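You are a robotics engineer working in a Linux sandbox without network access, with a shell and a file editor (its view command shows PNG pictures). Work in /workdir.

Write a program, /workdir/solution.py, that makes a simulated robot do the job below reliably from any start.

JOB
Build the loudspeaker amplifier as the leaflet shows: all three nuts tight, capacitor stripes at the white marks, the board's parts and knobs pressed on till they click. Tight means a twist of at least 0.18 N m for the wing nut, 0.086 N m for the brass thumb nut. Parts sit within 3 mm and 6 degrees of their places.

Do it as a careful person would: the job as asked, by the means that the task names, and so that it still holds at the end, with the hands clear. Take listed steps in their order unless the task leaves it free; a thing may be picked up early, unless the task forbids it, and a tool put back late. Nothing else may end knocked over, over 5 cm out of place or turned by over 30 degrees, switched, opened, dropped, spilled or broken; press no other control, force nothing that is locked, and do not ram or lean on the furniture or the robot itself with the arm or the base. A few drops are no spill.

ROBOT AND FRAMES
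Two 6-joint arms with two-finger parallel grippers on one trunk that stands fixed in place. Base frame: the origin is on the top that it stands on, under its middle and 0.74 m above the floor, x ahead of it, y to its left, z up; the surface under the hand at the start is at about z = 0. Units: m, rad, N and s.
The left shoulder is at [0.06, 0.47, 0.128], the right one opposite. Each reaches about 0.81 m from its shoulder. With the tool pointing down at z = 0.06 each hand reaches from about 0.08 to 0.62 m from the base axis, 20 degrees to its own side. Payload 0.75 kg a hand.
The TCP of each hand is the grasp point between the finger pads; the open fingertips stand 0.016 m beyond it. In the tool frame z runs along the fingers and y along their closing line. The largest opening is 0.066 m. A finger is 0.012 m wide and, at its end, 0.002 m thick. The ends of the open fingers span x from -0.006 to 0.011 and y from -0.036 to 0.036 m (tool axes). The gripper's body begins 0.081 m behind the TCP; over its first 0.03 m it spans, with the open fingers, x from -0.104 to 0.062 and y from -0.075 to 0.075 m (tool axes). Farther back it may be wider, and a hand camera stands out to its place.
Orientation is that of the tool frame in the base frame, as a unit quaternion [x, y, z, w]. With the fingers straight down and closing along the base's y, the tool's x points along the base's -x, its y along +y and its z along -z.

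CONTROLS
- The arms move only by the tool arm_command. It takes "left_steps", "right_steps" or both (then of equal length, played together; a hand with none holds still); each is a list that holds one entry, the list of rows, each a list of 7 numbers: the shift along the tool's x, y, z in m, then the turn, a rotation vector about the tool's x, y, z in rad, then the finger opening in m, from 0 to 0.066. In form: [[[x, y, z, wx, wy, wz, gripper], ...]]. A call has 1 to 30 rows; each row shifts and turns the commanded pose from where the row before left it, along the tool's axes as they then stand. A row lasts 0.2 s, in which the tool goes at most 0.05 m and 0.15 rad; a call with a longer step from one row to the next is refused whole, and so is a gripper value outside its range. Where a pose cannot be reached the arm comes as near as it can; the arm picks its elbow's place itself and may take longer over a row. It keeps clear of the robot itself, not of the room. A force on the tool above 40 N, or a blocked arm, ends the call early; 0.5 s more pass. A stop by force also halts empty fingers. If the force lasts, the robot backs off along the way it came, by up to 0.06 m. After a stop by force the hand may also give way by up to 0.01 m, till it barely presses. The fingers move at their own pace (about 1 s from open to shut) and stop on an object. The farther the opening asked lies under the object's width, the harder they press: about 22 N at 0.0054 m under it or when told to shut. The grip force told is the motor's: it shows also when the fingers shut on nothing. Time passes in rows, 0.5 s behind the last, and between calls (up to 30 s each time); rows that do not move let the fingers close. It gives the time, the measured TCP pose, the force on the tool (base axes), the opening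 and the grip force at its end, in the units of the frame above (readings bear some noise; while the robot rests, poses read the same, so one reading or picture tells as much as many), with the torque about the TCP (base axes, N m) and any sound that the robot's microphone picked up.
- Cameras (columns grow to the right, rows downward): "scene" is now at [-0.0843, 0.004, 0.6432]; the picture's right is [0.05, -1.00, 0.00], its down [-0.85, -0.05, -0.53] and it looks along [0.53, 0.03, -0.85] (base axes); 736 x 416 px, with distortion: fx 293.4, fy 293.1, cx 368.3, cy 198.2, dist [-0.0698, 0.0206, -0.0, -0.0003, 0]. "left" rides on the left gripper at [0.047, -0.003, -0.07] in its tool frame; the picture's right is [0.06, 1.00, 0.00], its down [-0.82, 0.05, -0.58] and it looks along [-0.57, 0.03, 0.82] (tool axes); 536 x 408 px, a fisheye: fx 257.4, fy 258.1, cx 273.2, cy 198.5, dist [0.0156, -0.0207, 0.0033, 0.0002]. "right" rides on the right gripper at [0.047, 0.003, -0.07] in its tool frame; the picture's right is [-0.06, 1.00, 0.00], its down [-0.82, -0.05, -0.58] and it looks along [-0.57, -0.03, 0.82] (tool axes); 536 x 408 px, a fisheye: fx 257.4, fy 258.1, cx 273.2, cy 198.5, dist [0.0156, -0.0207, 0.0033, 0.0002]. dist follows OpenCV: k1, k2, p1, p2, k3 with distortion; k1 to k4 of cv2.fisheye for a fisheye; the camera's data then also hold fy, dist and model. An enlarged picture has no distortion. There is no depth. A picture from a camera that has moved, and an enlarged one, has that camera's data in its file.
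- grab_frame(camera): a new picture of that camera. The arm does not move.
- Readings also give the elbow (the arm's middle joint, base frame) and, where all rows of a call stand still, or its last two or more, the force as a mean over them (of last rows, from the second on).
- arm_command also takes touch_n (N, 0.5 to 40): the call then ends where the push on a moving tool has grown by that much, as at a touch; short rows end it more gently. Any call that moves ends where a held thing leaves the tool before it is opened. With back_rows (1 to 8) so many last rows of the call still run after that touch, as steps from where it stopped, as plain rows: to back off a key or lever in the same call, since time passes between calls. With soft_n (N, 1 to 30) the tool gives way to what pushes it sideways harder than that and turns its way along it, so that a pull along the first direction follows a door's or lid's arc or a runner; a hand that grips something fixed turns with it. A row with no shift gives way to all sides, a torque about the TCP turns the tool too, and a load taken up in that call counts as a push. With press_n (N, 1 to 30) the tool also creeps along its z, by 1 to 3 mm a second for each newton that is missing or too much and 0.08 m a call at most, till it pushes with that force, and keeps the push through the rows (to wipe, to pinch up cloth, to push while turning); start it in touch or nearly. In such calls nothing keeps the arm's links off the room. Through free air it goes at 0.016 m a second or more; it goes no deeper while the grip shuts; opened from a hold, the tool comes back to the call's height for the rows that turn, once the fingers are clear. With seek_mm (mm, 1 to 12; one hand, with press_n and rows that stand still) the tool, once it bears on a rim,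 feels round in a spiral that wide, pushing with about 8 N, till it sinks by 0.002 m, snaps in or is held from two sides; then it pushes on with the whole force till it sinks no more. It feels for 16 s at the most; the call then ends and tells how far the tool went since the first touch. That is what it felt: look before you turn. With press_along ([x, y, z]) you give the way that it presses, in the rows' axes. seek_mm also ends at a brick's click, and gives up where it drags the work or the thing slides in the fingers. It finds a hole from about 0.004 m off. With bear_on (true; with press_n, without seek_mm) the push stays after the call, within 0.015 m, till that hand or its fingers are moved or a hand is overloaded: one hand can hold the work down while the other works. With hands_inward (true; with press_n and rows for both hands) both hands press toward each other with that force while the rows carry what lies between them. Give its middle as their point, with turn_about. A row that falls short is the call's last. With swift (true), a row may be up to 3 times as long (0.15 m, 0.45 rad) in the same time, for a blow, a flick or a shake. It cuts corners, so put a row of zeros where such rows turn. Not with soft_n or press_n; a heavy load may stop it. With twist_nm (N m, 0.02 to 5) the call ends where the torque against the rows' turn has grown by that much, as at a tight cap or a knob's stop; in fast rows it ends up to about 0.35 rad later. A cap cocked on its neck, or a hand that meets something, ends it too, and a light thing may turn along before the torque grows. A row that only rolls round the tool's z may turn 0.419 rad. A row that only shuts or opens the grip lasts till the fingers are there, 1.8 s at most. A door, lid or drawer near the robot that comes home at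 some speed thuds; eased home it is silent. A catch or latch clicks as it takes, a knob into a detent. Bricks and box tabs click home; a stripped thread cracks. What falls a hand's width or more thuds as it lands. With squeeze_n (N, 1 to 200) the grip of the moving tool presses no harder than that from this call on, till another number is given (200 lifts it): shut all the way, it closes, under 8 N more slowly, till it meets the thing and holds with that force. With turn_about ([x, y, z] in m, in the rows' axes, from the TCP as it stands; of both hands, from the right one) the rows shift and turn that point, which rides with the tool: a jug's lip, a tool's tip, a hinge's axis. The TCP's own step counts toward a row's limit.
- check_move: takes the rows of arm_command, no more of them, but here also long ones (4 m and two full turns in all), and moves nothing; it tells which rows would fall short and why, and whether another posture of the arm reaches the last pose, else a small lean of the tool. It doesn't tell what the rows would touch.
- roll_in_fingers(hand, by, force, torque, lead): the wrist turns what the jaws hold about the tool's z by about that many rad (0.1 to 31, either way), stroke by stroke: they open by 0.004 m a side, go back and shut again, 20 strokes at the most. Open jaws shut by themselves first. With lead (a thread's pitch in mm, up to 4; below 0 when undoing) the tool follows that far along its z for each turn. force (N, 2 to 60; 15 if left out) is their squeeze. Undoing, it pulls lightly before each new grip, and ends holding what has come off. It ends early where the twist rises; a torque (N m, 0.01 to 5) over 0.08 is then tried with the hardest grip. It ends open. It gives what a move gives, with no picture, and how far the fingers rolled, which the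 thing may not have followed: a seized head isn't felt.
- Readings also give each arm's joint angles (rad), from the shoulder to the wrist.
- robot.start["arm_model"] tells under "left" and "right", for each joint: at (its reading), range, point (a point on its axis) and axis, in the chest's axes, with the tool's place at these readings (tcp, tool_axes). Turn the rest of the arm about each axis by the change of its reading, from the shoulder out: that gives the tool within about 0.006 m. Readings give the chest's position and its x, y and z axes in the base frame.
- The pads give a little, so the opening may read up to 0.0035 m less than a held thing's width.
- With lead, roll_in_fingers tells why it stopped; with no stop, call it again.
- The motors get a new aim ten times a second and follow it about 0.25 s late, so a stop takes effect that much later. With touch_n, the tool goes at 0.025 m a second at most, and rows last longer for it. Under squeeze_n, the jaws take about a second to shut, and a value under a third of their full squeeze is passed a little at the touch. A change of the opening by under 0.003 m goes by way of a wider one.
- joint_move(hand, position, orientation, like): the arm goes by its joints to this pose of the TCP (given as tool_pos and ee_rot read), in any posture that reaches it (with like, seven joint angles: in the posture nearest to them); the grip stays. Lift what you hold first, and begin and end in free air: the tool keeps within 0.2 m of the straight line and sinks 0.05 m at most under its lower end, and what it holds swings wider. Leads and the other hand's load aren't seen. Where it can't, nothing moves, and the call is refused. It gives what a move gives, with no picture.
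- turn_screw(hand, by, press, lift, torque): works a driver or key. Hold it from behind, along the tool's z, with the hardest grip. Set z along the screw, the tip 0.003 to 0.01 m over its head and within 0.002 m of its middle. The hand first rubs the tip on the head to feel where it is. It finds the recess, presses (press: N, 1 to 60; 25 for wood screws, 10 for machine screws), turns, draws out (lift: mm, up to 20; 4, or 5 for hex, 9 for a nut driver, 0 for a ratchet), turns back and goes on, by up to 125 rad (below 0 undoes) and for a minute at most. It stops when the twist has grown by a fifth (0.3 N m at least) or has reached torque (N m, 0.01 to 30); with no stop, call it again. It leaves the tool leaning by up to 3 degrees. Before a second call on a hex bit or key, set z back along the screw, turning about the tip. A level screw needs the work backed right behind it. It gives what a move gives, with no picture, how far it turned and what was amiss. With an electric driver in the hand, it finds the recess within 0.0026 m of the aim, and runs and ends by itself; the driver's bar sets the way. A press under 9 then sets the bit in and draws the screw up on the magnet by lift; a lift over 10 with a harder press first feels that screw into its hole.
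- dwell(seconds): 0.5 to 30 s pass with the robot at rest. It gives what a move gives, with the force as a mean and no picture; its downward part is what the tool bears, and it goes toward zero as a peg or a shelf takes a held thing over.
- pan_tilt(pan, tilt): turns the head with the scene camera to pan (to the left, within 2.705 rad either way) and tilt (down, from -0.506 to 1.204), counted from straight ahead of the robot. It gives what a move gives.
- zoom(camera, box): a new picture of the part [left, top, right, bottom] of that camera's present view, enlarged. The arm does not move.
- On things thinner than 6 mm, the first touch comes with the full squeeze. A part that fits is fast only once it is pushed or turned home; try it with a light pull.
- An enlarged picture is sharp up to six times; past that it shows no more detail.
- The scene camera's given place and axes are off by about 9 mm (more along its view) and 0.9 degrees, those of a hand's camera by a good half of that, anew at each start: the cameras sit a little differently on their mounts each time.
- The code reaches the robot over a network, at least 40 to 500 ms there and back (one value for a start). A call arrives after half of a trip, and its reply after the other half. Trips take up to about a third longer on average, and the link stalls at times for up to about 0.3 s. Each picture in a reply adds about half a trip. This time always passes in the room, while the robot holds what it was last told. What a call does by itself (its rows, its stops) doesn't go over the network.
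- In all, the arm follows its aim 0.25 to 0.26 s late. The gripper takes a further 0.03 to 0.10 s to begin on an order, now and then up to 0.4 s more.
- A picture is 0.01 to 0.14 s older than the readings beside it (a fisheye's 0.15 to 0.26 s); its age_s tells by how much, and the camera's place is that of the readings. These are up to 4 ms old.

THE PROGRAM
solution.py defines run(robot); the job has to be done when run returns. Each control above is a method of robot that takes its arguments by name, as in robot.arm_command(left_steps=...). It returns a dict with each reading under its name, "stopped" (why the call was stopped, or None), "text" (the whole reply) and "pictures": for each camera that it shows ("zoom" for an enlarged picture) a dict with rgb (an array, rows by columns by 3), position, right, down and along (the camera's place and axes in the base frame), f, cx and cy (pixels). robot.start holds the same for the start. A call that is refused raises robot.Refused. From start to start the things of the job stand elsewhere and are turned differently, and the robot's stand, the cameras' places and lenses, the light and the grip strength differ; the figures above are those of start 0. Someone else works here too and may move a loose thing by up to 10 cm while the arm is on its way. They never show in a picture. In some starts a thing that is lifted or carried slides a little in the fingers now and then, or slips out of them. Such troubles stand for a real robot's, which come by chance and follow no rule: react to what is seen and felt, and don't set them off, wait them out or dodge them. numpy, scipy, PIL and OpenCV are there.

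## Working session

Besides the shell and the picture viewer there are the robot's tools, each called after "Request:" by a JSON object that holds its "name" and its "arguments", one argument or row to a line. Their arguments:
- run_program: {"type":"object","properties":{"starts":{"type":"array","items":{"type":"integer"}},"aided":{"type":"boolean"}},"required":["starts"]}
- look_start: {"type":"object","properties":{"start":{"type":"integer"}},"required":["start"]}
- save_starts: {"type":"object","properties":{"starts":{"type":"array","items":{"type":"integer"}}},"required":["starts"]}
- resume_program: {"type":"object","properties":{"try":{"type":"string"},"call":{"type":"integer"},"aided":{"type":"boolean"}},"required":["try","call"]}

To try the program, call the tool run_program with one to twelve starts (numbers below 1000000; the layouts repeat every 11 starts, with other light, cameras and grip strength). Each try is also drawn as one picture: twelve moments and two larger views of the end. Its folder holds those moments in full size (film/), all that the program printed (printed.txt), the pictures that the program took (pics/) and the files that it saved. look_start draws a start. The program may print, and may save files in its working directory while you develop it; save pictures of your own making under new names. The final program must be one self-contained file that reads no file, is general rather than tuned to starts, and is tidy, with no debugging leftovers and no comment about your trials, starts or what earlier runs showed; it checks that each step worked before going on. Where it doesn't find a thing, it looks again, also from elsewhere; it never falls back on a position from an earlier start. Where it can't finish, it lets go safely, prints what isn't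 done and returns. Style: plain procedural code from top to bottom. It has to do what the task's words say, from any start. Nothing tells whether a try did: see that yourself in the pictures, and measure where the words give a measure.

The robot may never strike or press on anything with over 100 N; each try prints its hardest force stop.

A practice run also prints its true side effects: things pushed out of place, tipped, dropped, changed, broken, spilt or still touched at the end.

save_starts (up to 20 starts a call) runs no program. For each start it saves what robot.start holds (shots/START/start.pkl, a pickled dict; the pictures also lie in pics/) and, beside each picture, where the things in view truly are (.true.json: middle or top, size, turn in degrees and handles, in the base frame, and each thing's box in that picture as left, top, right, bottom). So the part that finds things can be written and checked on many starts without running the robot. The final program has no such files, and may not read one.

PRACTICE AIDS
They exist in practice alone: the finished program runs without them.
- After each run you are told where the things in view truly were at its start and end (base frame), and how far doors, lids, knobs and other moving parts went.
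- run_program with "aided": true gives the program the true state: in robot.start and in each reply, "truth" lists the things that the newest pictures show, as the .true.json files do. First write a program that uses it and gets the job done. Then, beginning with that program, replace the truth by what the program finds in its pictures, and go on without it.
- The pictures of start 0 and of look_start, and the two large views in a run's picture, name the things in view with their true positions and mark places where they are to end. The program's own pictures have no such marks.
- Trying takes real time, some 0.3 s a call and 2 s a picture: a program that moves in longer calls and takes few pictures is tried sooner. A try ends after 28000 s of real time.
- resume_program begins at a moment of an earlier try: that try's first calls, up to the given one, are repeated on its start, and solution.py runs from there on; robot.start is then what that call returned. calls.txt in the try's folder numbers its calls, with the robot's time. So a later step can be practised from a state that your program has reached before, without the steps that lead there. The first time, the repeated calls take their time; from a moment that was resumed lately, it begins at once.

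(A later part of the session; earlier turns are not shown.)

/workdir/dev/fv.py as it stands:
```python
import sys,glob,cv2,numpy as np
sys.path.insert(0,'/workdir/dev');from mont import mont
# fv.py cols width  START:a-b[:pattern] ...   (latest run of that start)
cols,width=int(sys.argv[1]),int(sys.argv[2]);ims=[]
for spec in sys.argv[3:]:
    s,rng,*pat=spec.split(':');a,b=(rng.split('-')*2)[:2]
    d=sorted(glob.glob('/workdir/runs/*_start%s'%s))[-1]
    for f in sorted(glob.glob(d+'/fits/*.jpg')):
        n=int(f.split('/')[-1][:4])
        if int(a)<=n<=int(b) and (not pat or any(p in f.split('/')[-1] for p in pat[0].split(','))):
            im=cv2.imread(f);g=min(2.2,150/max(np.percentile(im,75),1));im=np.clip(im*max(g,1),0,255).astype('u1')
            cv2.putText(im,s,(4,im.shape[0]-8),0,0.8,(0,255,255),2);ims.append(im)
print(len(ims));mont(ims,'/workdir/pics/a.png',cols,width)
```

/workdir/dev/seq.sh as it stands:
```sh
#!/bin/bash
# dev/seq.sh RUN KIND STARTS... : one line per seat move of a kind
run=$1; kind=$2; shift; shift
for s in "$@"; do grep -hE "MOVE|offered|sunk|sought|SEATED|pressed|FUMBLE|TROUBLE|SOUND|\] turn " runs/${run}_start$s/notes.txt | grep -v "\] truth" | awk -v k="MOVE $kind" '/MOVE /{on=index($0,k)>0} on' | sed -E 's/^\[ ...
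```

View /workdir/pics/a.png

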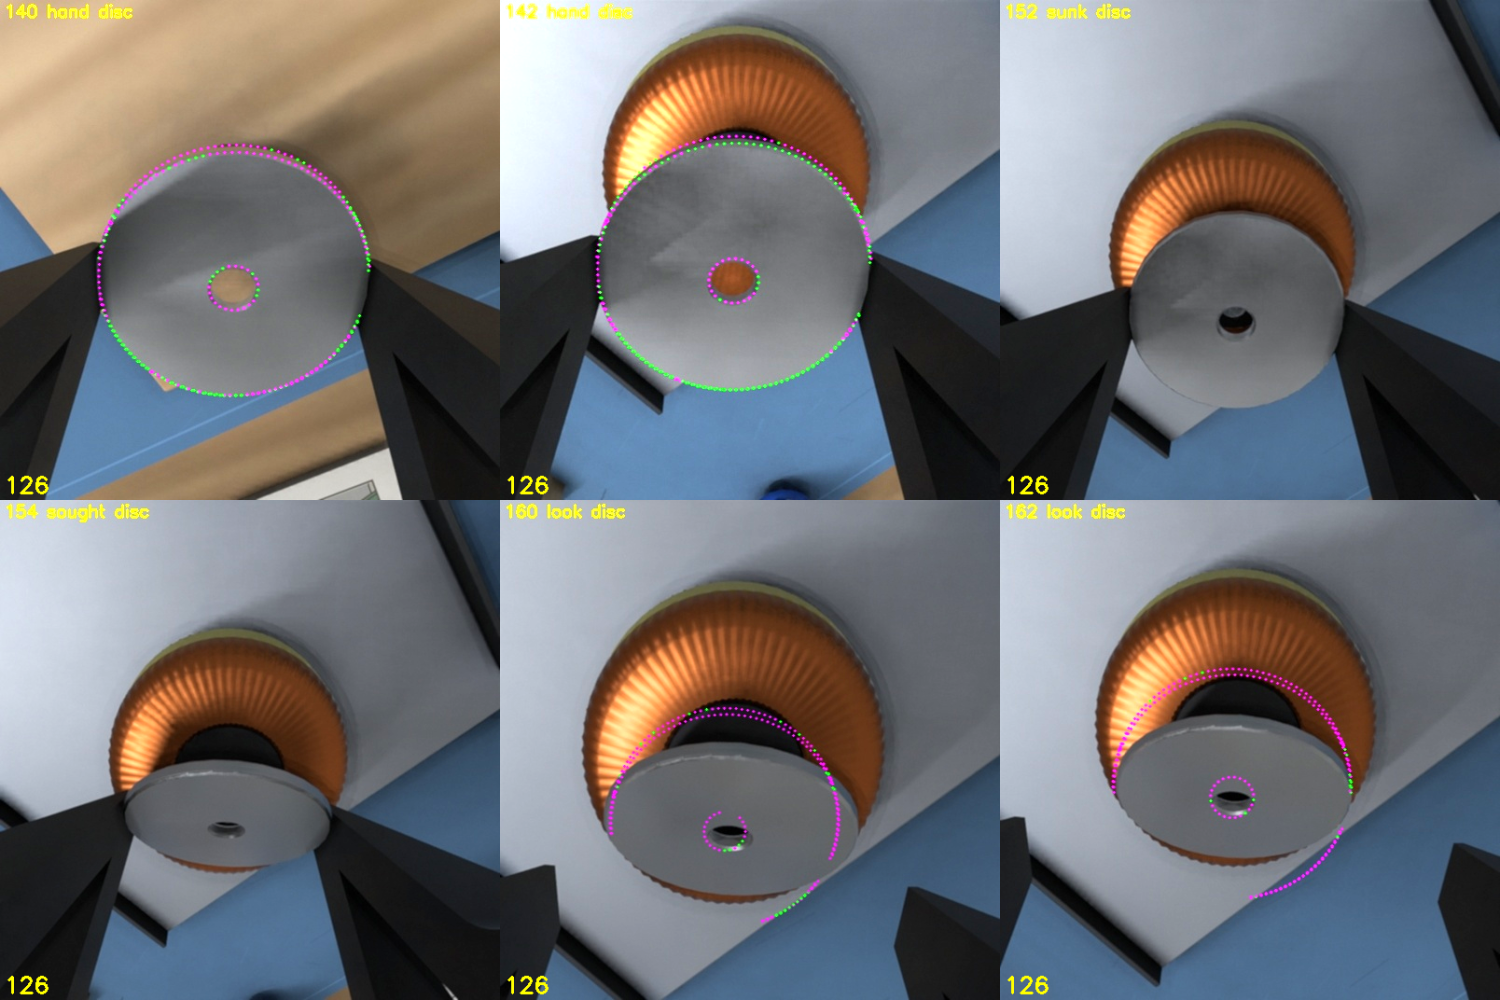

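```bash
cd /workdir; W=200 dev/seq.sh 022 "" 131 | cut -c1-200
```

```text
131:73 l seat 0|off 0.1 -0.2 49.21|sunk [0.4 -0.4 42.4]|S 0.785 -0.0941 0.625 0.363 0 []
131:103 l seat 15|off 0.0 0.5 46.69|sunk [-0.2 0.4 39.4]|S 0.621 -1.0 0.694 0.176 1 []
131:130 l seat 0|off -0.4 0.2 15.96|sunk [1.0 -0.4 9.0]|S 0.755 1.1 0.126 0.339 1 []
131:156 r rest 0
131:176 l seat 0|off -0.2 0.2 13.75|sunk [-0.0 -0.2 6.2]|S 0.598 3.9 0.368 0.396 0 []|T&S 0.299 2.8 2.9 0.3 1 []
131:339 r seat 0|off -1.0 0.1 21.23|sunk [0.5 0.3 14.4]|S 0.573 1.4 0.116 0.378 1 []
131:368 r seat 0|off 0.0 0.0 24.68|sunk [1.4 -0.1 19.3]|S 0.519 2.3 0.202 0.359 1 []
131:395 r seat 0|off -0.2 0.4 25.15|sunk [0.4 0.2 17.8]|S 0.538 1.8 0.141 0.388 1 []
131:421 l seat 5|off -0.0 -0.6 20.93|sunk [-0.6 0.4 13.4]|S 0.347 1.0 0.626 0.444 1 []
131:452 l seat 0|off -0.3 0.1 13.59|sunk [0.5 -0.1 7.0]|S 0.407 0.567 0.686 0.395 1 []
131:478 r seat 0|off -1.3 -1.0 12.36|sunk [-0.0 -0.9 9.5]|sought [-1.7 -6.5 5.3]|FUMBLE
131:505 r seat 0|off 0.5 0.1 9.22|sunk [-1.0 -1.1 9.0]|sought [-6.2 -6.4 -1.2]|FUMBLE
131:519 r rest 0
131:521 r rest 31
131:531 l seat 0|off 0.4 -0.4 11.96|sunk [0.3 -0.1 7.6]|sought [1.3 2.7 1.7]|S 0.2 4.3 1.2 0.394 0 []|T&S 0.411 -0.391 0.962 0.394 1 []
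131:633 r rest 30
131:653 r seat 0|off -0.3 -0.6 10.49|sunk [-0.7 -0.8 8.5]|sought [-2.2 4.7 2.7]|FUMBLE
131:676 r seat 0
131:678 r rest 22
131:688 r seat 0|off -0.0 -0.6 11.31|sunk [-0.9 -0.6 8.3]|sought [-4.4 -6.4 2.1]|FUMBLE
131:712 r seat 0
131:714 r rest 25
131:724 r seat 0|off -0.6 -0.2 12.45|sunk [0.2 -1.0 9.7]|sought [0.3 1.1 9.9]|FUMBLE
131:747 r seat 0|off 0.0 -0.2 11.73|sunk [-0.3 -1.0 9.5]|sought [0.5 3. 9.6]|FUMBLE
131:760 r rest 0
131:770 r seat 0|off -0.3 -0.3 12.1|sunk [-0.2 -0.6 8.8]|sought [-0.1 5.4 4.5]|FUMBLE
131:793 r seat 0|off 0.3 -0.1 10.48|sunk [-0.1 -0.2 8.4]|sought [-1.1 4.6 4.2]|FUMBLE
131:807 r rest 0
131:818 r seat 0|off -0.2 0.2 10.14|sunk [0.0 -0.8 9.1]|sought [0.4 1.5 8.9]|FUMBLE
131:843 r seat 0|off -0.5 0.2 9.61|sunk [0.0 -0.8 9.2]|sought [1.8 3.1 9.1]|FUMBLE
131:856 r rest 0
131:866 r seat 0|off 0.1 0.6 10.77|sunk [-0.5 -1.4 8.8]|sought [-4.9 -7.6 -0.7]|FUMBLE
131:889 r seat 0|off 0.7 0.5 11.4|sunk [-1.6 -1.7 9.4]|sought [-5.2 -8.2 -0.3]|FUMBLE
131:905 r rest 6
131:916 r seat 0|off -0.6 -0.3 10.27|sunk [-0.6 -2.1 8.8]|sought [-2.4 -5.4 4.8]|FUMBLE
131:941 r seat 0|off -0.3 -0.5 9.56|sunk [0.0 0.1 9.5]|sought [-10.9 6.7 -0.3]|FUMBLE
131:955 r rest 5
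131:966 r seat 0|off 0.3 0.2 8.7|sunk [-1.0 -1.1 8.8]|sought [1.8 -1.3 2.0]|S 0.243 2.2 0.213 0.386 0 []|T&S 0.467 2.8 0.338 0.385 1 []
131:1069 r seat 0
131:1071 r seat 0|off 0.3 0.3 8.39|sunk [-0.9 -0.1 3.2]|pressed n|snap|pressed Y
131:1098 r seat 10|off -0.2 0.3 8.34|sunk [-0.3 0.1 1.6]|snap|pressed n
131:1122 r rest 90
131:1142 r seat 35|off 0.3 0.0 8.63|sunk [0.5 0.0 1.2]|snap|pressed n
131:1166 r seat 0|off 0.2 0.5 9.66|sunk [0.2 -0.9 3.4]|pressed n|snap|pressed Y
131:1192 r rest 45|off 0.3 0.3 7.33|sunk [0.4 -0.3 1.3]
131:1217 r seat 0|off 0.0 0.0 7.56|sunk [0.9 0.8 4.2]|pressed n|snap|pressed Y
131:1242 r seat 0|off 0.0 -0.3 12.78|sunk [0.9 0.3 4.9]|snap|pressed n
131:1264 r seat 0|off -0.0 -0.0 12.54|sunk [1.2 0.1 5.2]|snap|pressed n
131:1286 r seat 0|off 0.1 -0.0 12.78|sunk [0.0 -0.1 5.7]|snap|pressed n|
```

```bash
cd /workdir; grep -E "MOVE" runs/022_start131/notes.txt | sed -E 's/^\[([0-9]+) p[0-9]+ [0-9]+s [0-9]+m\]/\1/; s/  +/ /g' | awk '{printf "%s %s %s|", $1,$3,$4}' | cut -c1-1500; echo; python3 dev/fv.py 5 1800 131:490-760:hand,sunk,sought,pressed
```

```text
73 pad left|103 transformer left|130 disc left|156 wing nut|176 wing nut|339 spacer right|368 spacer right|395 spacer right|421 spacer left|452 board left|478 thumb nut|505 thumb nut|519 thumb nut|521 thumb nut|531 thumb nut|633 thumb nut|653 thumb nut|676 thumb nut|678 thumb nut|688 thumb nut|712 thumb nut|714 thumb nut|724 thumb nut|747 thumb nut|760 thumb nut|770 thumb nut|793 thumb nut|807 thumb nut|818 thumb nut|843 thumb nut|856 thumb nut|866 thumb nut|889 thumb nut|905 thumb nut|916 thumb nut|941 thumb nut|955 thumb nut|966 thumb nut|1069 capacitor right|1071 capacitor right|1098 capacitor right|1122 sink right|1142 sink right|1166 card right|1192 fuse right|1217 fuse right|1242 red knob|1264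 black knob|1286 black knob|

33
```

View /workdir/pics/a.png

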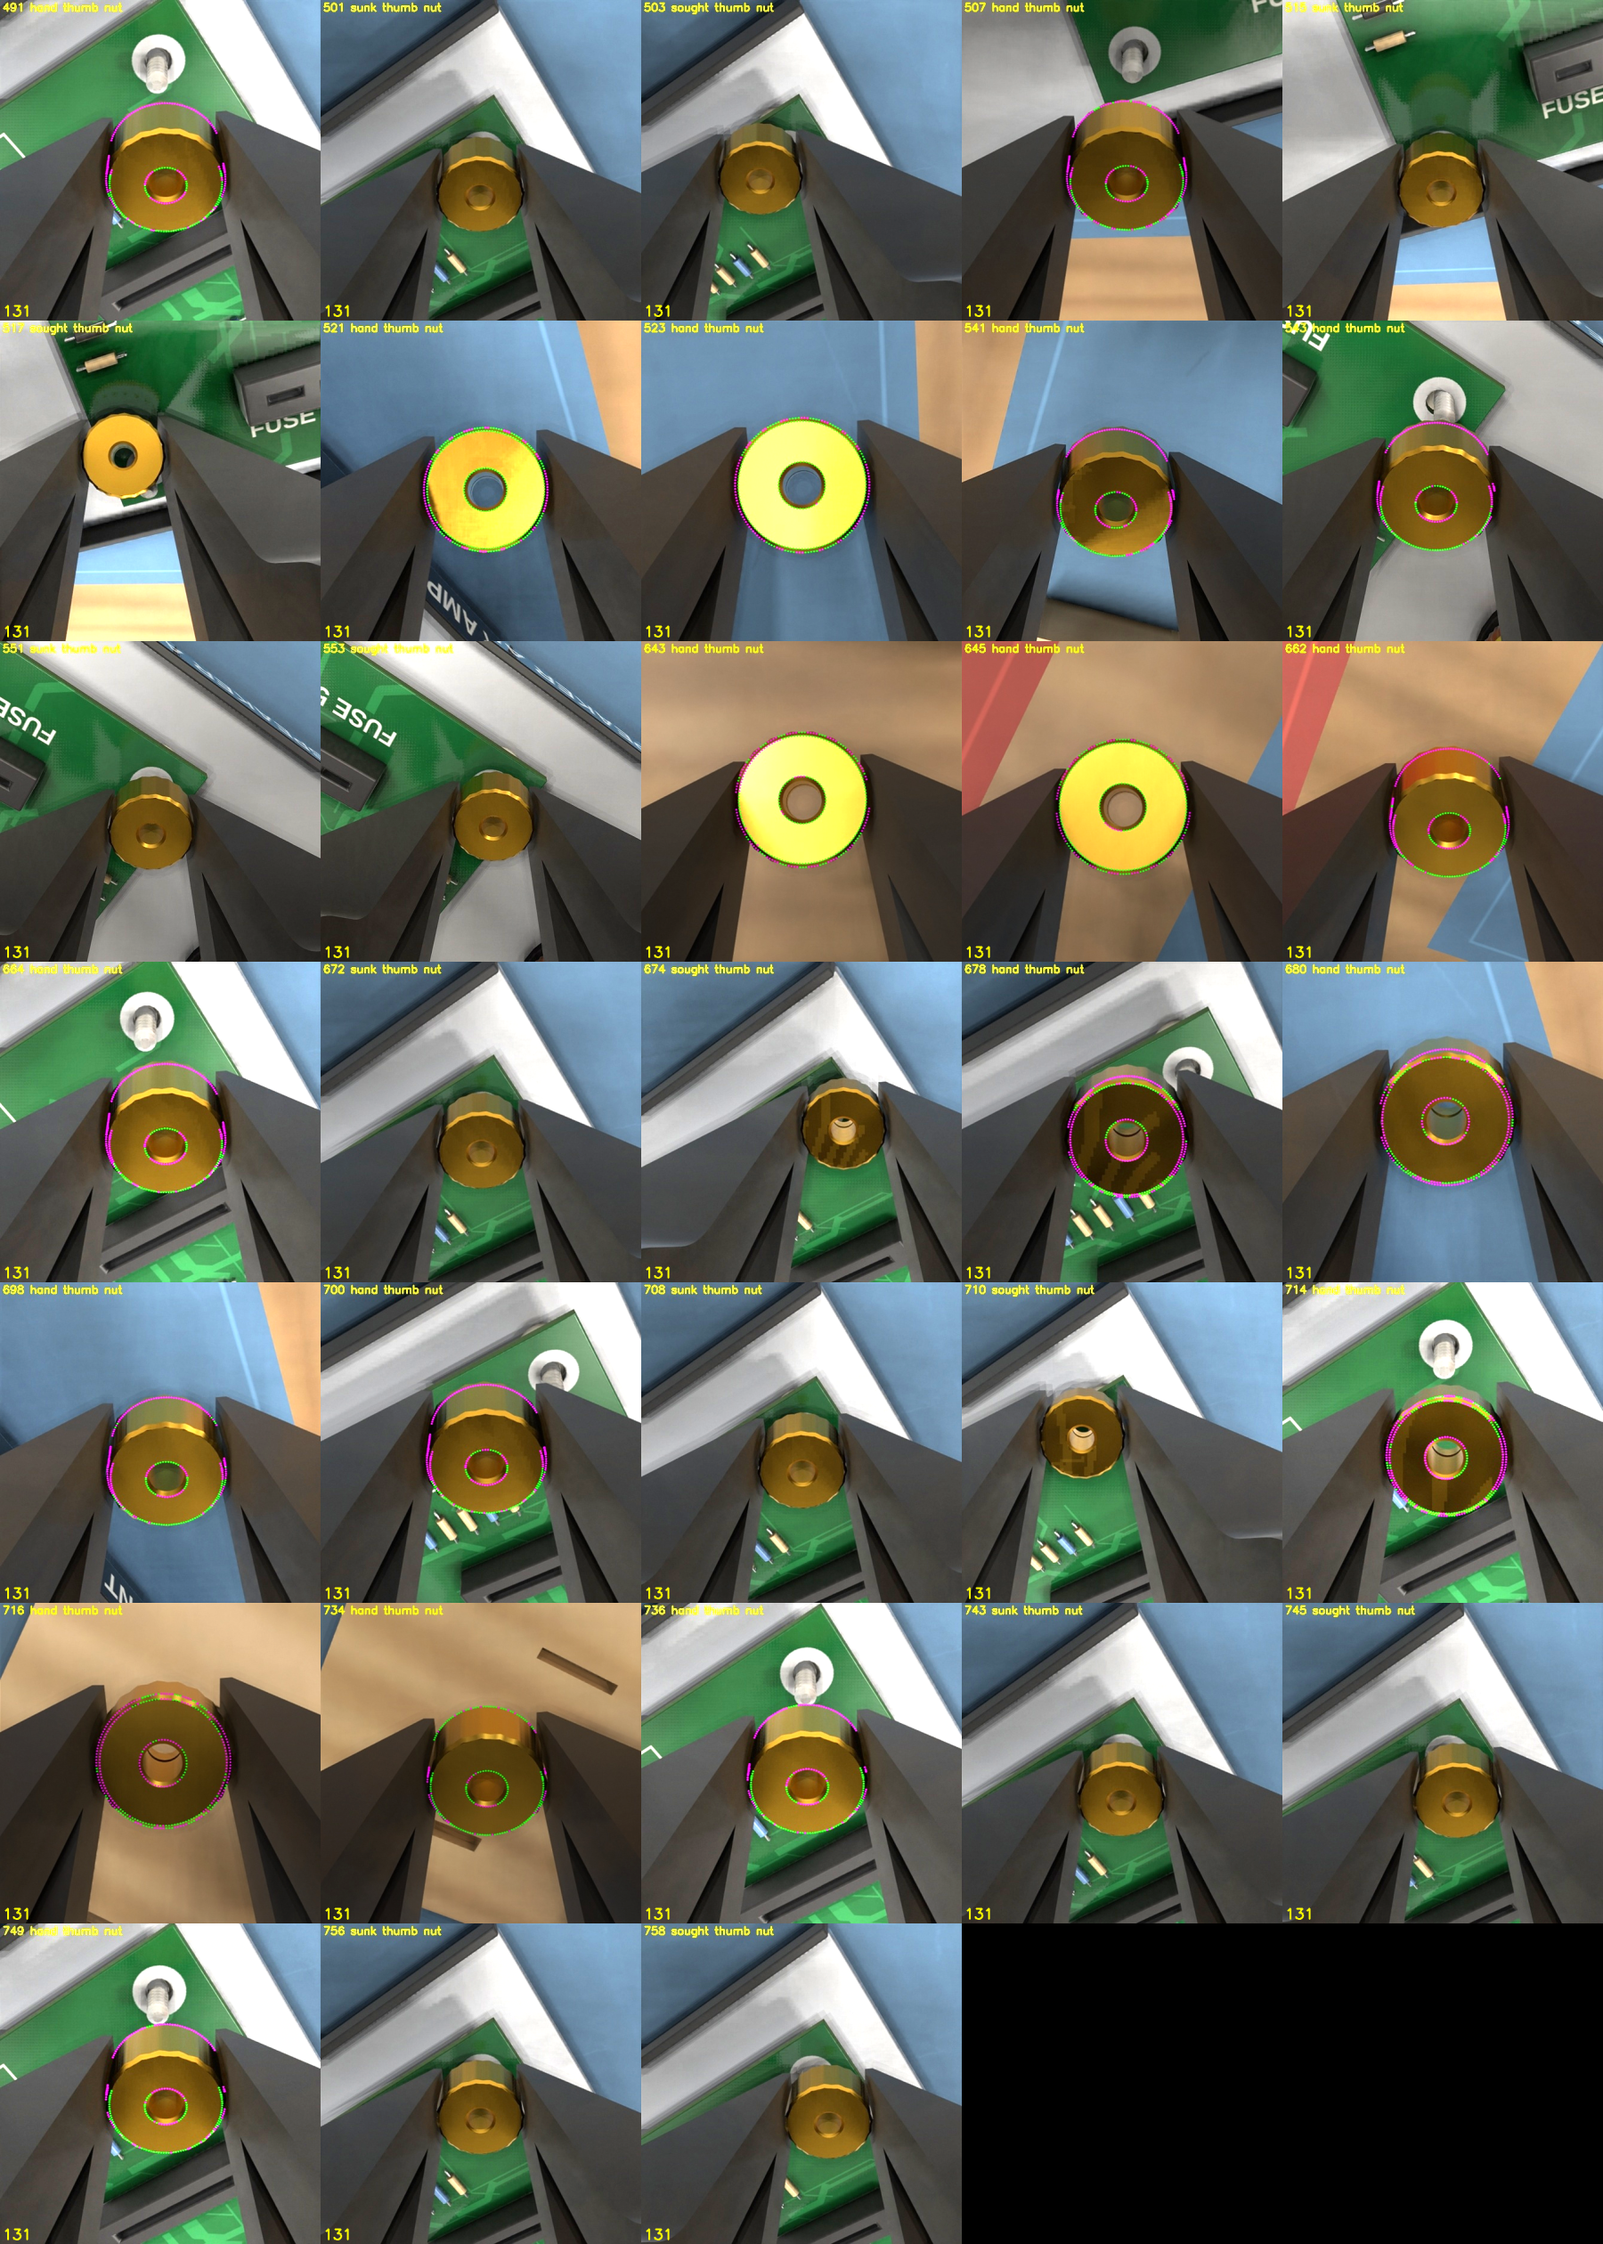

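```bash
cd /workdir; cat src/d_vision.py
```

```text
# ---------------------------------------------------------------- matching drawings to pictures

def pixels(picture, points):
    seen = moved(inv(picture['pose']), points)
    return picture['f'] * seen[..., :2] / np.maximum(seen[..., 2:], 1e-3) + picture['centre']


def rays_through(picture, spots):
    flat = (np.asarray(spots, float) - picture['centre']) / picture['f']
    return np.concatenate([flat, np.ones_like(flat[..., :1])], -1) @ picture['pose'][:3, :3].T


def on_level(picture, spots, height):
    """Where the lines of sight through these pixels meet a level plane."""
    rays, eye = rays_through(picture, spots), picture['pose'][:3, 3]
    return eye + rays * (height - eye[2]) / np.minimum(rays[..., 2:], -1e-3)


def cast(shape, pose, eye, rays):
    """Distance to the first solid along each unit ray (inf for none), and that solid's paint."""
    eye, rays = moved(inv(pose), eye), rays @ pose[:3, :3]
    towards = shape['middle'] - eye
    ray, solid = np.nonzero((towards ** 2).sum(1) - (rays @ towards.T) ** 2 < shape['extent'] ** 2)
    slope = np.einsum('kpc,kc->kp', shape['normal'][solid], rays[ray]) + 1e-12
    crossing = (shape['offset'] - shape['normal'] @ eye)[solid] / slope
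    radius = np.where(shape['radius'] > 0, shape['radius'], 10.0)[solid]
    a = (rays[ray, :2] ** 2).sum(1) + 1e-12
    b = (rays[ray, :2] * towards[solid, :2]).sum(1)
    square = b * b - a * ((towards[solid, :2] ** 2).sum(1) - radius ** 2)
    root = np.sqrt(np.maximum(square, 0))
    near = np.maximum(np.where(slope < 0, crossing, -np.inf).max(1), (b - root) / a)
    far = np.minimum(np.where(slope > 0, crossing, np.inf).min(1), (b + root) / a)
    hits = np.nonzero((square > 0) & (near < far) & (near > 0))[0]
    hits = hits[np.argsort(-near[hits])]
    distance, paint = np.full(len(rays), np.inf), np.zeros(len(rays), int)
    distance[ray[hits]], paint[ray[hits]] = near[hits], shape['paint'][solid[hits]]
    return distance, paint


def cast_all(things, eye, rays):
    """As cast, for several (shape, pose) pairs; also tells which of them is hit (-1 for none)."""
    distance, paint, which = np.full(len(rays), np.inf), np.zeros(len(rays), int), np.full(len(rays), -1)
    for index, (shape, pose) in enumerate(things):
        reach, colour = cast(shape, pose, eye, rays)
        nearer = reach < distance
        distance[nearer], paint[nearer], which[nearer] = reach[nearer], colour[nearer], index
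    return distance, paint, which


def outline(picture, shape, pose, others=(), step=5.0):
    """The thing's edges as this picture should show them, with the paints on their two sides."""
    eye = picture['pose'][:3, 3]
    local_eye = moved(inv(pose), eye)
    pixel = max(norm(local_eye - shape['centre']), 0.05) / picture['f']
    use = np.nonzero(shape['rank'] % max(1, int(step * pixel / shape['pitch'] + 0.5)) == 0)[0]
    local, side = shape['point'][use], shape['side'][use, None]
    away = (local_eye - local) * [1, 1, 0]
    share = np.minimum(shape['radius'][shape['owner'][use], None] * abs(side) / norm(away, axis=1)[:, None], 1)
    local = local + share ** 2 * away + side * share * np.sqrt(1 - share ** 2) * np.cross(UP, away)
    point = moved(pose, local)
    spot = pixels(picture, point)
    height, width = picture['rgb'].shape[:2]
    keep = (spot > 3).all(1) & (spot < [width - 4, height - 4]).all(1) & ((point - eye) @ picture['pose'][:3, 2] > 0.02)
    use, local, point, spot = use[keep], local[keep], point[keep], spot[keep]
    things = [(shape, pose), *others]
    along = pixels(picture, point + 0.1 * MM * shape['direction'][use] @ pose[:3, :3].T) - spot
    keep = cast_all(things, eye, unit(point - eye))[0] > norm(point - eye, axis=1) - 0.3 * MM
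    keep &= norm(along, axis=1) > 0.2 * 0.1 * MM * picture['f'] / norm(point - eye, axis=1)
    local, point, spot, normal = local[keep], point[keep], spot[keep], unit(along[keep])[:, ::-1] * [1, -1]
    rays = unit(rays_through(picture, np.vstack([spot - 1.2 * normal, spot + 1.2 * normal])))
    distance, paint, which = (value.reshape(2, -1) for value in cast_all(things, eye, rays))
    flip = distance[1] < distance[0]
    normal[flip] *= -1
    paint[:, flip], which[:, flip] = paint[::-1, flip], which[::-1, flip]
    keep = (which[0] == 0) & (paint[0] != paint[1])
    return dict(local=local[keep], spot=spot[keep], normal=normal[keep], inner=paint[0, keep], outer=paint[1, keep])


def faces(picture, shape, pose, others=()):
    """Pixels spread over the thing with the paints to expect there, and the share of it that is in view."""
    eye = picture['pose'][:3, 3]
    corners = pixels(picture, moved(pose, np.where(np.indices((2, 2, 2)).reshape(3, -1).T, shape['low'], shape['high'])))
    spot = np.stack(np.meshgrid(*np.linspace(corners.min(0), corners.max(0), 17).T), -1).reshape(-1, 2)
    rays = unit(rays_through(picture, spot))
    distance, paint = cast(shape, pose, eye, rays)
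    seen = (distance < cast_all(others, eye, rays)[0]) & (spot > 1).all(1) & (spot < np.array(picture['rgb'].shape[1::-1]) - 2).all(1)
    return spot[seen], paint[seen], seen.sum() / max(np.isfinite(distance).sum(), 1)


def to_hsv(picture, rgb):
    return cv2.cvtColor(rgb.astype(np.float32) * picture['gain'], cv2.COLOR_RGB2HSV)


def likeness(hsv, paint):
    """How well colours fit a paint, from 0 to 1."""
    hue0, hue1, sat0, sat1, val0, val1 = np.moveaxis(PAINT_RANGES[paint], -1, 0)
    hue = np.abs((hsv[..., 0] - (hue0 + hue1) / 2 + 180) % 360 - 180) - (hue1 - hue0) / 2
    hue = hue * ((sat0 > 0) | (hsv[..., 1] > 0.25))
    sat = np.maximum(sat0 - hsv[..., 1], hsv[..., 1] - sat1)
    val = np.maximum(val0 - hsv[..., 2], hsv[..., 2] - val1)
    return np.clip(1 - np.maximum(np.maximum(hue / 8, sat / 0.12), val / 0.12), 0, 1)


def match_edges(picture, edges, span):
    """Looks up to span pixels to both sides of each edge point: offset of the best edge, and its merit."""
    steps = np.arange(-span - 3, span + 4, dtype=np.float32)
    across = edges['spot'][:, None] + edges['normal'][:, None] * steps[:, None]
    along = edges['normal'][:, None, ::-1] * [1, -1]
    profile = sum(cv2.remap(picture['rgb'], (across + k * along).astype(np.float32), None, cv2.INTER_LINEAR,
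                            borderMode=cv2.BORDER_REPLICATE).astype(np.float32) for k in (-1.2, 0, 1.2)) / 3
    light = profile ** 1.5
    change = norm(light[:, 2:] - light[:, :-2], axis=2)
    contrast = norm(profile[:, 4:-2] - profile[:, 2:-4], axis=2) / (20 + 0.25 * profile[:, 3:-3].max(2))
    hsv = to_hsv(picture, profile)
    inner, outer = (likeness(hsv, edges[side][:, None]) for side in ('inner', 'outer'))
    before, after = np.maximum(inner[:, :-6], inner[:, 1:-5]), np.minimum(inner[:, 6:], inner[:, 5:-1])
    beyond = np.where(edges['outer'][:, None] == PAINT['any'], 1 - after, np.maximum(outer[:, 6:], outer[:, 5:-1]))
    left, middle, right = change[:, 1:-3], change[:, 2:-2], change[:, 3:-1]
    merit = contrast ** 2 / (contrast ** 2 + 0.3 ** 2) * (0.2 + 0.8 * before) * (0.4 + 0.6 * beyond)
    merit *= (middle >= left) & (middle > right)
    best = (merit * (1 - 0.5 * (steps[3:-3] / span) ** 2) * (1 + 0.1 * np.minimum(contrast, 2))).argmax(1)
    pick = np.arange(len(best)), best
    fine = 0.5 * (right - left)[pick] / np.maximum((2 * middle - left - right)[pick], 1e-6)
    return best - span + np.clip(fine, -0.5, 0.5), merit[pick]


def spread(shifts, turns, axes=np.eye(3)):
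    """The weight of a belief about a pose, from its spreads (mm and degrees) along three axes."""
    weight = np.zeros((6, 6))
    weight[:3, :3] = axes[:3, :3] / (np.ones(3) * shifts * MM) ** 2 @ axes[:3, :3].T
    weight[3:, 3:] = axes[:3, :3] / np.radians(np.ones(3) * turns) ** 2 @ axes[:3, :3].T
    return weight


def edge_slopes(picture, point, normal, origin):
    """How each edge point moves across its edge (pixels) when the thing is nudged."""
    seen = moved(inv(picture['pose']), point)
    slope = np.c_[normal, -(normal * seen[:, :2]).sum(1) / seen[:, 2]] * picture['f'] / seen[:, 2:]
    slope = slope @ picture['pose'][:3, :3].T
    return np.c_[slope, np.cross(point - origin, slope)]


def unseen(pose):
    return dict(pose=pose, score=0.0, edges=0.0, count=0, share=0.0, weight=np.zeros((6, 6)))


def fit(picture, shape, pose, belief, others=(), spans=(8, 5, 3, 2), expected=None, step=5.0):
    """Moves the drawing onto the picture's edges. The belief ties it to the expected pose.

    Gives the pose, scores from 0 to 1 (in all, and for the edges alone), how much is in view (edge points, share)
    and what that tells (a weight).
    """
    expected = pose if expected is None else expected
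    found = unseen(pose)
    for span in spans:
        edges = outline(picture, shape, pose, others, step)
        if len(edges['spot']) < 8:
            return found
        offset, merit = match_edges(picture, edges, span)
        goal = edges['spot'] + offset[:, None] * edges['normal']
        for scale in (span, span / 2, span / 3, span / 4):
            point = moved(pose, edges['local'])
            miss = ((goal - pixels(picture, point)) * edges['normal']).sum(1)
            slopes = edge_slopes(picture, point, edges['normal'], pose[:3, 3])
            trust = merit / (1 + (miss / scale) ** 2) ** 2 / 1.5
            weight = slopes.T * trust @ slopes
            pull = slopes.T @ (trust * miss) + belief @ twist_between(pose, expected)
            pose = nudged(pose, np.linalg.solve(weight + belief, pull))
        _, cell, crowd = np.unique((edges['spot'] // step) @ [1, 1e4], return_inverse=True, return_counts=True)
        score = np.average(merit / (1 + (miss / 1.2) ** 4), weights=1 / np.maximum(crowd[cell], 2))
        found.update(pose=pose, score=float(score), count=len(miss), weight=weight)
    spot, paint, found['share'] = faces(picture, shape, pose, others)
    found['edges'] = found['score']
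    if len(spot):
        columns, rows = np.round(spot).astype(int).T
        found['score'] *= float(likeness(to_hsv(picture, picture['rgb'][None, rows, columns])[0], paint).mean())
    return found


def facing(picture, point, radius, pixel):
    """The picture around a point, as a camera turned towards it would show it at this size of pixel."""
    eye = picture['pose'][:3, 3]
    along = unit(point - eye)
    right = unit(np.cross(picture['pose'][:3, 1], along))
    half = int(radius / pixel) + 4
    view = dict(pose=frame(np.c_[right, np.cross(along, right), along], eye), f=norm(point - eye) / pixel,
                centre=np.array([half, half], float), gain=picture['gain'])
    finer = int(np.clip(picture['f'] / view['f'] + 0.5, 1, 4))
    side = (2 * half + 1) * finer
    corners = np.array([(0, 0), (side, 0), (side, side), (0, side)], np.float32)
    source = pixels(picture, eye + rays_through(view, (corners + 0.5) / finer - 0.5)).astype(np.float32)
    rgb = cv2.warpPerspective(picture['rgb'], cv2.getPerspectiveTransform(source, corners), (side, side), borderMode=cv2.BORDER_REPLICATE)
    view['rgb'] = cv2.resize(rgb, (2 * half + 1, 2 * half + 1), interpolation=cv2.INTER_AREA)
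    return view


def search(picture, shape, poses, reach, others=(), detail=22):
    """Slides the drawing, in each of these poses, up to reach over the picture. Gives the poses, best first."""
    pixel = shape['size'] / detail
    view = facing(picture, moved(poses[0], shape['centre']), reach + 1.3 * shape['size'], pixel)
    smooth = cv2.GaussianBlur(view['rgb'].astype(np.float32), (0, 0), 0.7)
    scale = 4 * (20 + 0.25 * smooth.max(2))
    dx, dy = cv2.Sobel(smooth, -1, 1, 0), cv2.Sobel(smooth, -1, 0, 1)
    strength = [norm(dx * np.cos(a) + dy * np.sin(a), axis=2) / scale for a in np.arange(8) * np.pi / 8]
    strength = [np.maximum(strength[k] - 0.7 * strength[(k + 4) % 8], 0) for k in range(8)]
    hsv = to_hsv(view, view['rgb'])
    maps = np.array([cv2.blur(s / (s + 0.25), (2, 2), anchor=(0, 0)) for s in strength] +
                    [likeness(hsv, paint) for paint in range(len(PAINTS))], np.float32)
    side, limit = maps.shape[1], int(reach / pixel)
    slides = np.stack(np.meshgrid(*[np.arange(-limit, limit + 1)] * 2), -1).reshape(-1, 2)
    slides = slides[norm(slides, axis=1) <= limit + 0.5]
    batches = np.array_split(slides @ [1, side], len(slides) // 200 + 1)
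    results = []
    for pose in poses:
        edges = outline(view, shape, pose, others, 2.5)
        if len(edges['spot']) < 8:
            continue
        way = np.round(np.arctan2(edges['normal'][:, 1], edges['normal'][:, 0]) * 8 / np.pi).astype(int) % 8
        free = edges['outer'] == PAINT['any']
        inside, paint, _ = faces(view, shape, pose, others)
        layer = np.r_[way, 8 + edges['inner'], 8 + np.where(free, edges['inner'], edges['outer']), 8 + paint]
        spot = np.vstack([edges['spot'], edges['spot'] + 0.5 - 1.6 * edges['normal'],
                          edges['spot'] + 0.5 + 1.6 * edges['normal'], inside + 0.5]).astype(int).clip(limit, side - 1 - limit)
        weight = np.r_[np.r_[np.full(len(way), 0.45), np.full(len(way), 0.25), np.where(free, -0.2, 0.2)] / (len(way) + 4),
                       np.full(len(paint), 0.5) / (len(paint) + 2)].astype(np.float32)
        index = (layer * side + spot[:, 1]) * side + spot[:, 0]
        score = np.concatenate([maps.ravel()[part[:, None] + index] @ weight for part in batches]) + 0.2 * free.mean()
        middle = moved(pose, shape['centre'])
        place = on_level(view, pixels(view, middle) + slides[score.argmax()], middle[2])
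        results.append((score.max(), shift(*(place - middle)) @ pose))
    return [pose for _, pose in sorted(results, key=lambda result: -result[0])]


def likeliest(picture, shape, poses, others):
    """Of poses in which a thing fills the same room, the one whose paints fit the picture best."""
    view = facing(picture, moved(poses[0], shape['centre']), 1.2 * shape['size'], shape['size'] / 36)
    eye, hsv = view['pose'][:3, 3], to_hsv(view, view['rgb']).reshape(-1, 3)
    rays = unit(rays_through(view, np.argwhere(np.ones(view['rgb'].shape[:2]))[:, ::-1]))
    hidden = cast_all(others, eye, rays)[0]
    scores = []
    for pose in poses:
        distance, paint = cast(shape, pose, eye, rays)
        seen = distance < hidden
        scores.append((likeness(hsv[seen], paint[seen]) - 0.4).sum())
    return poses[int(np.argmax(scores))]
```

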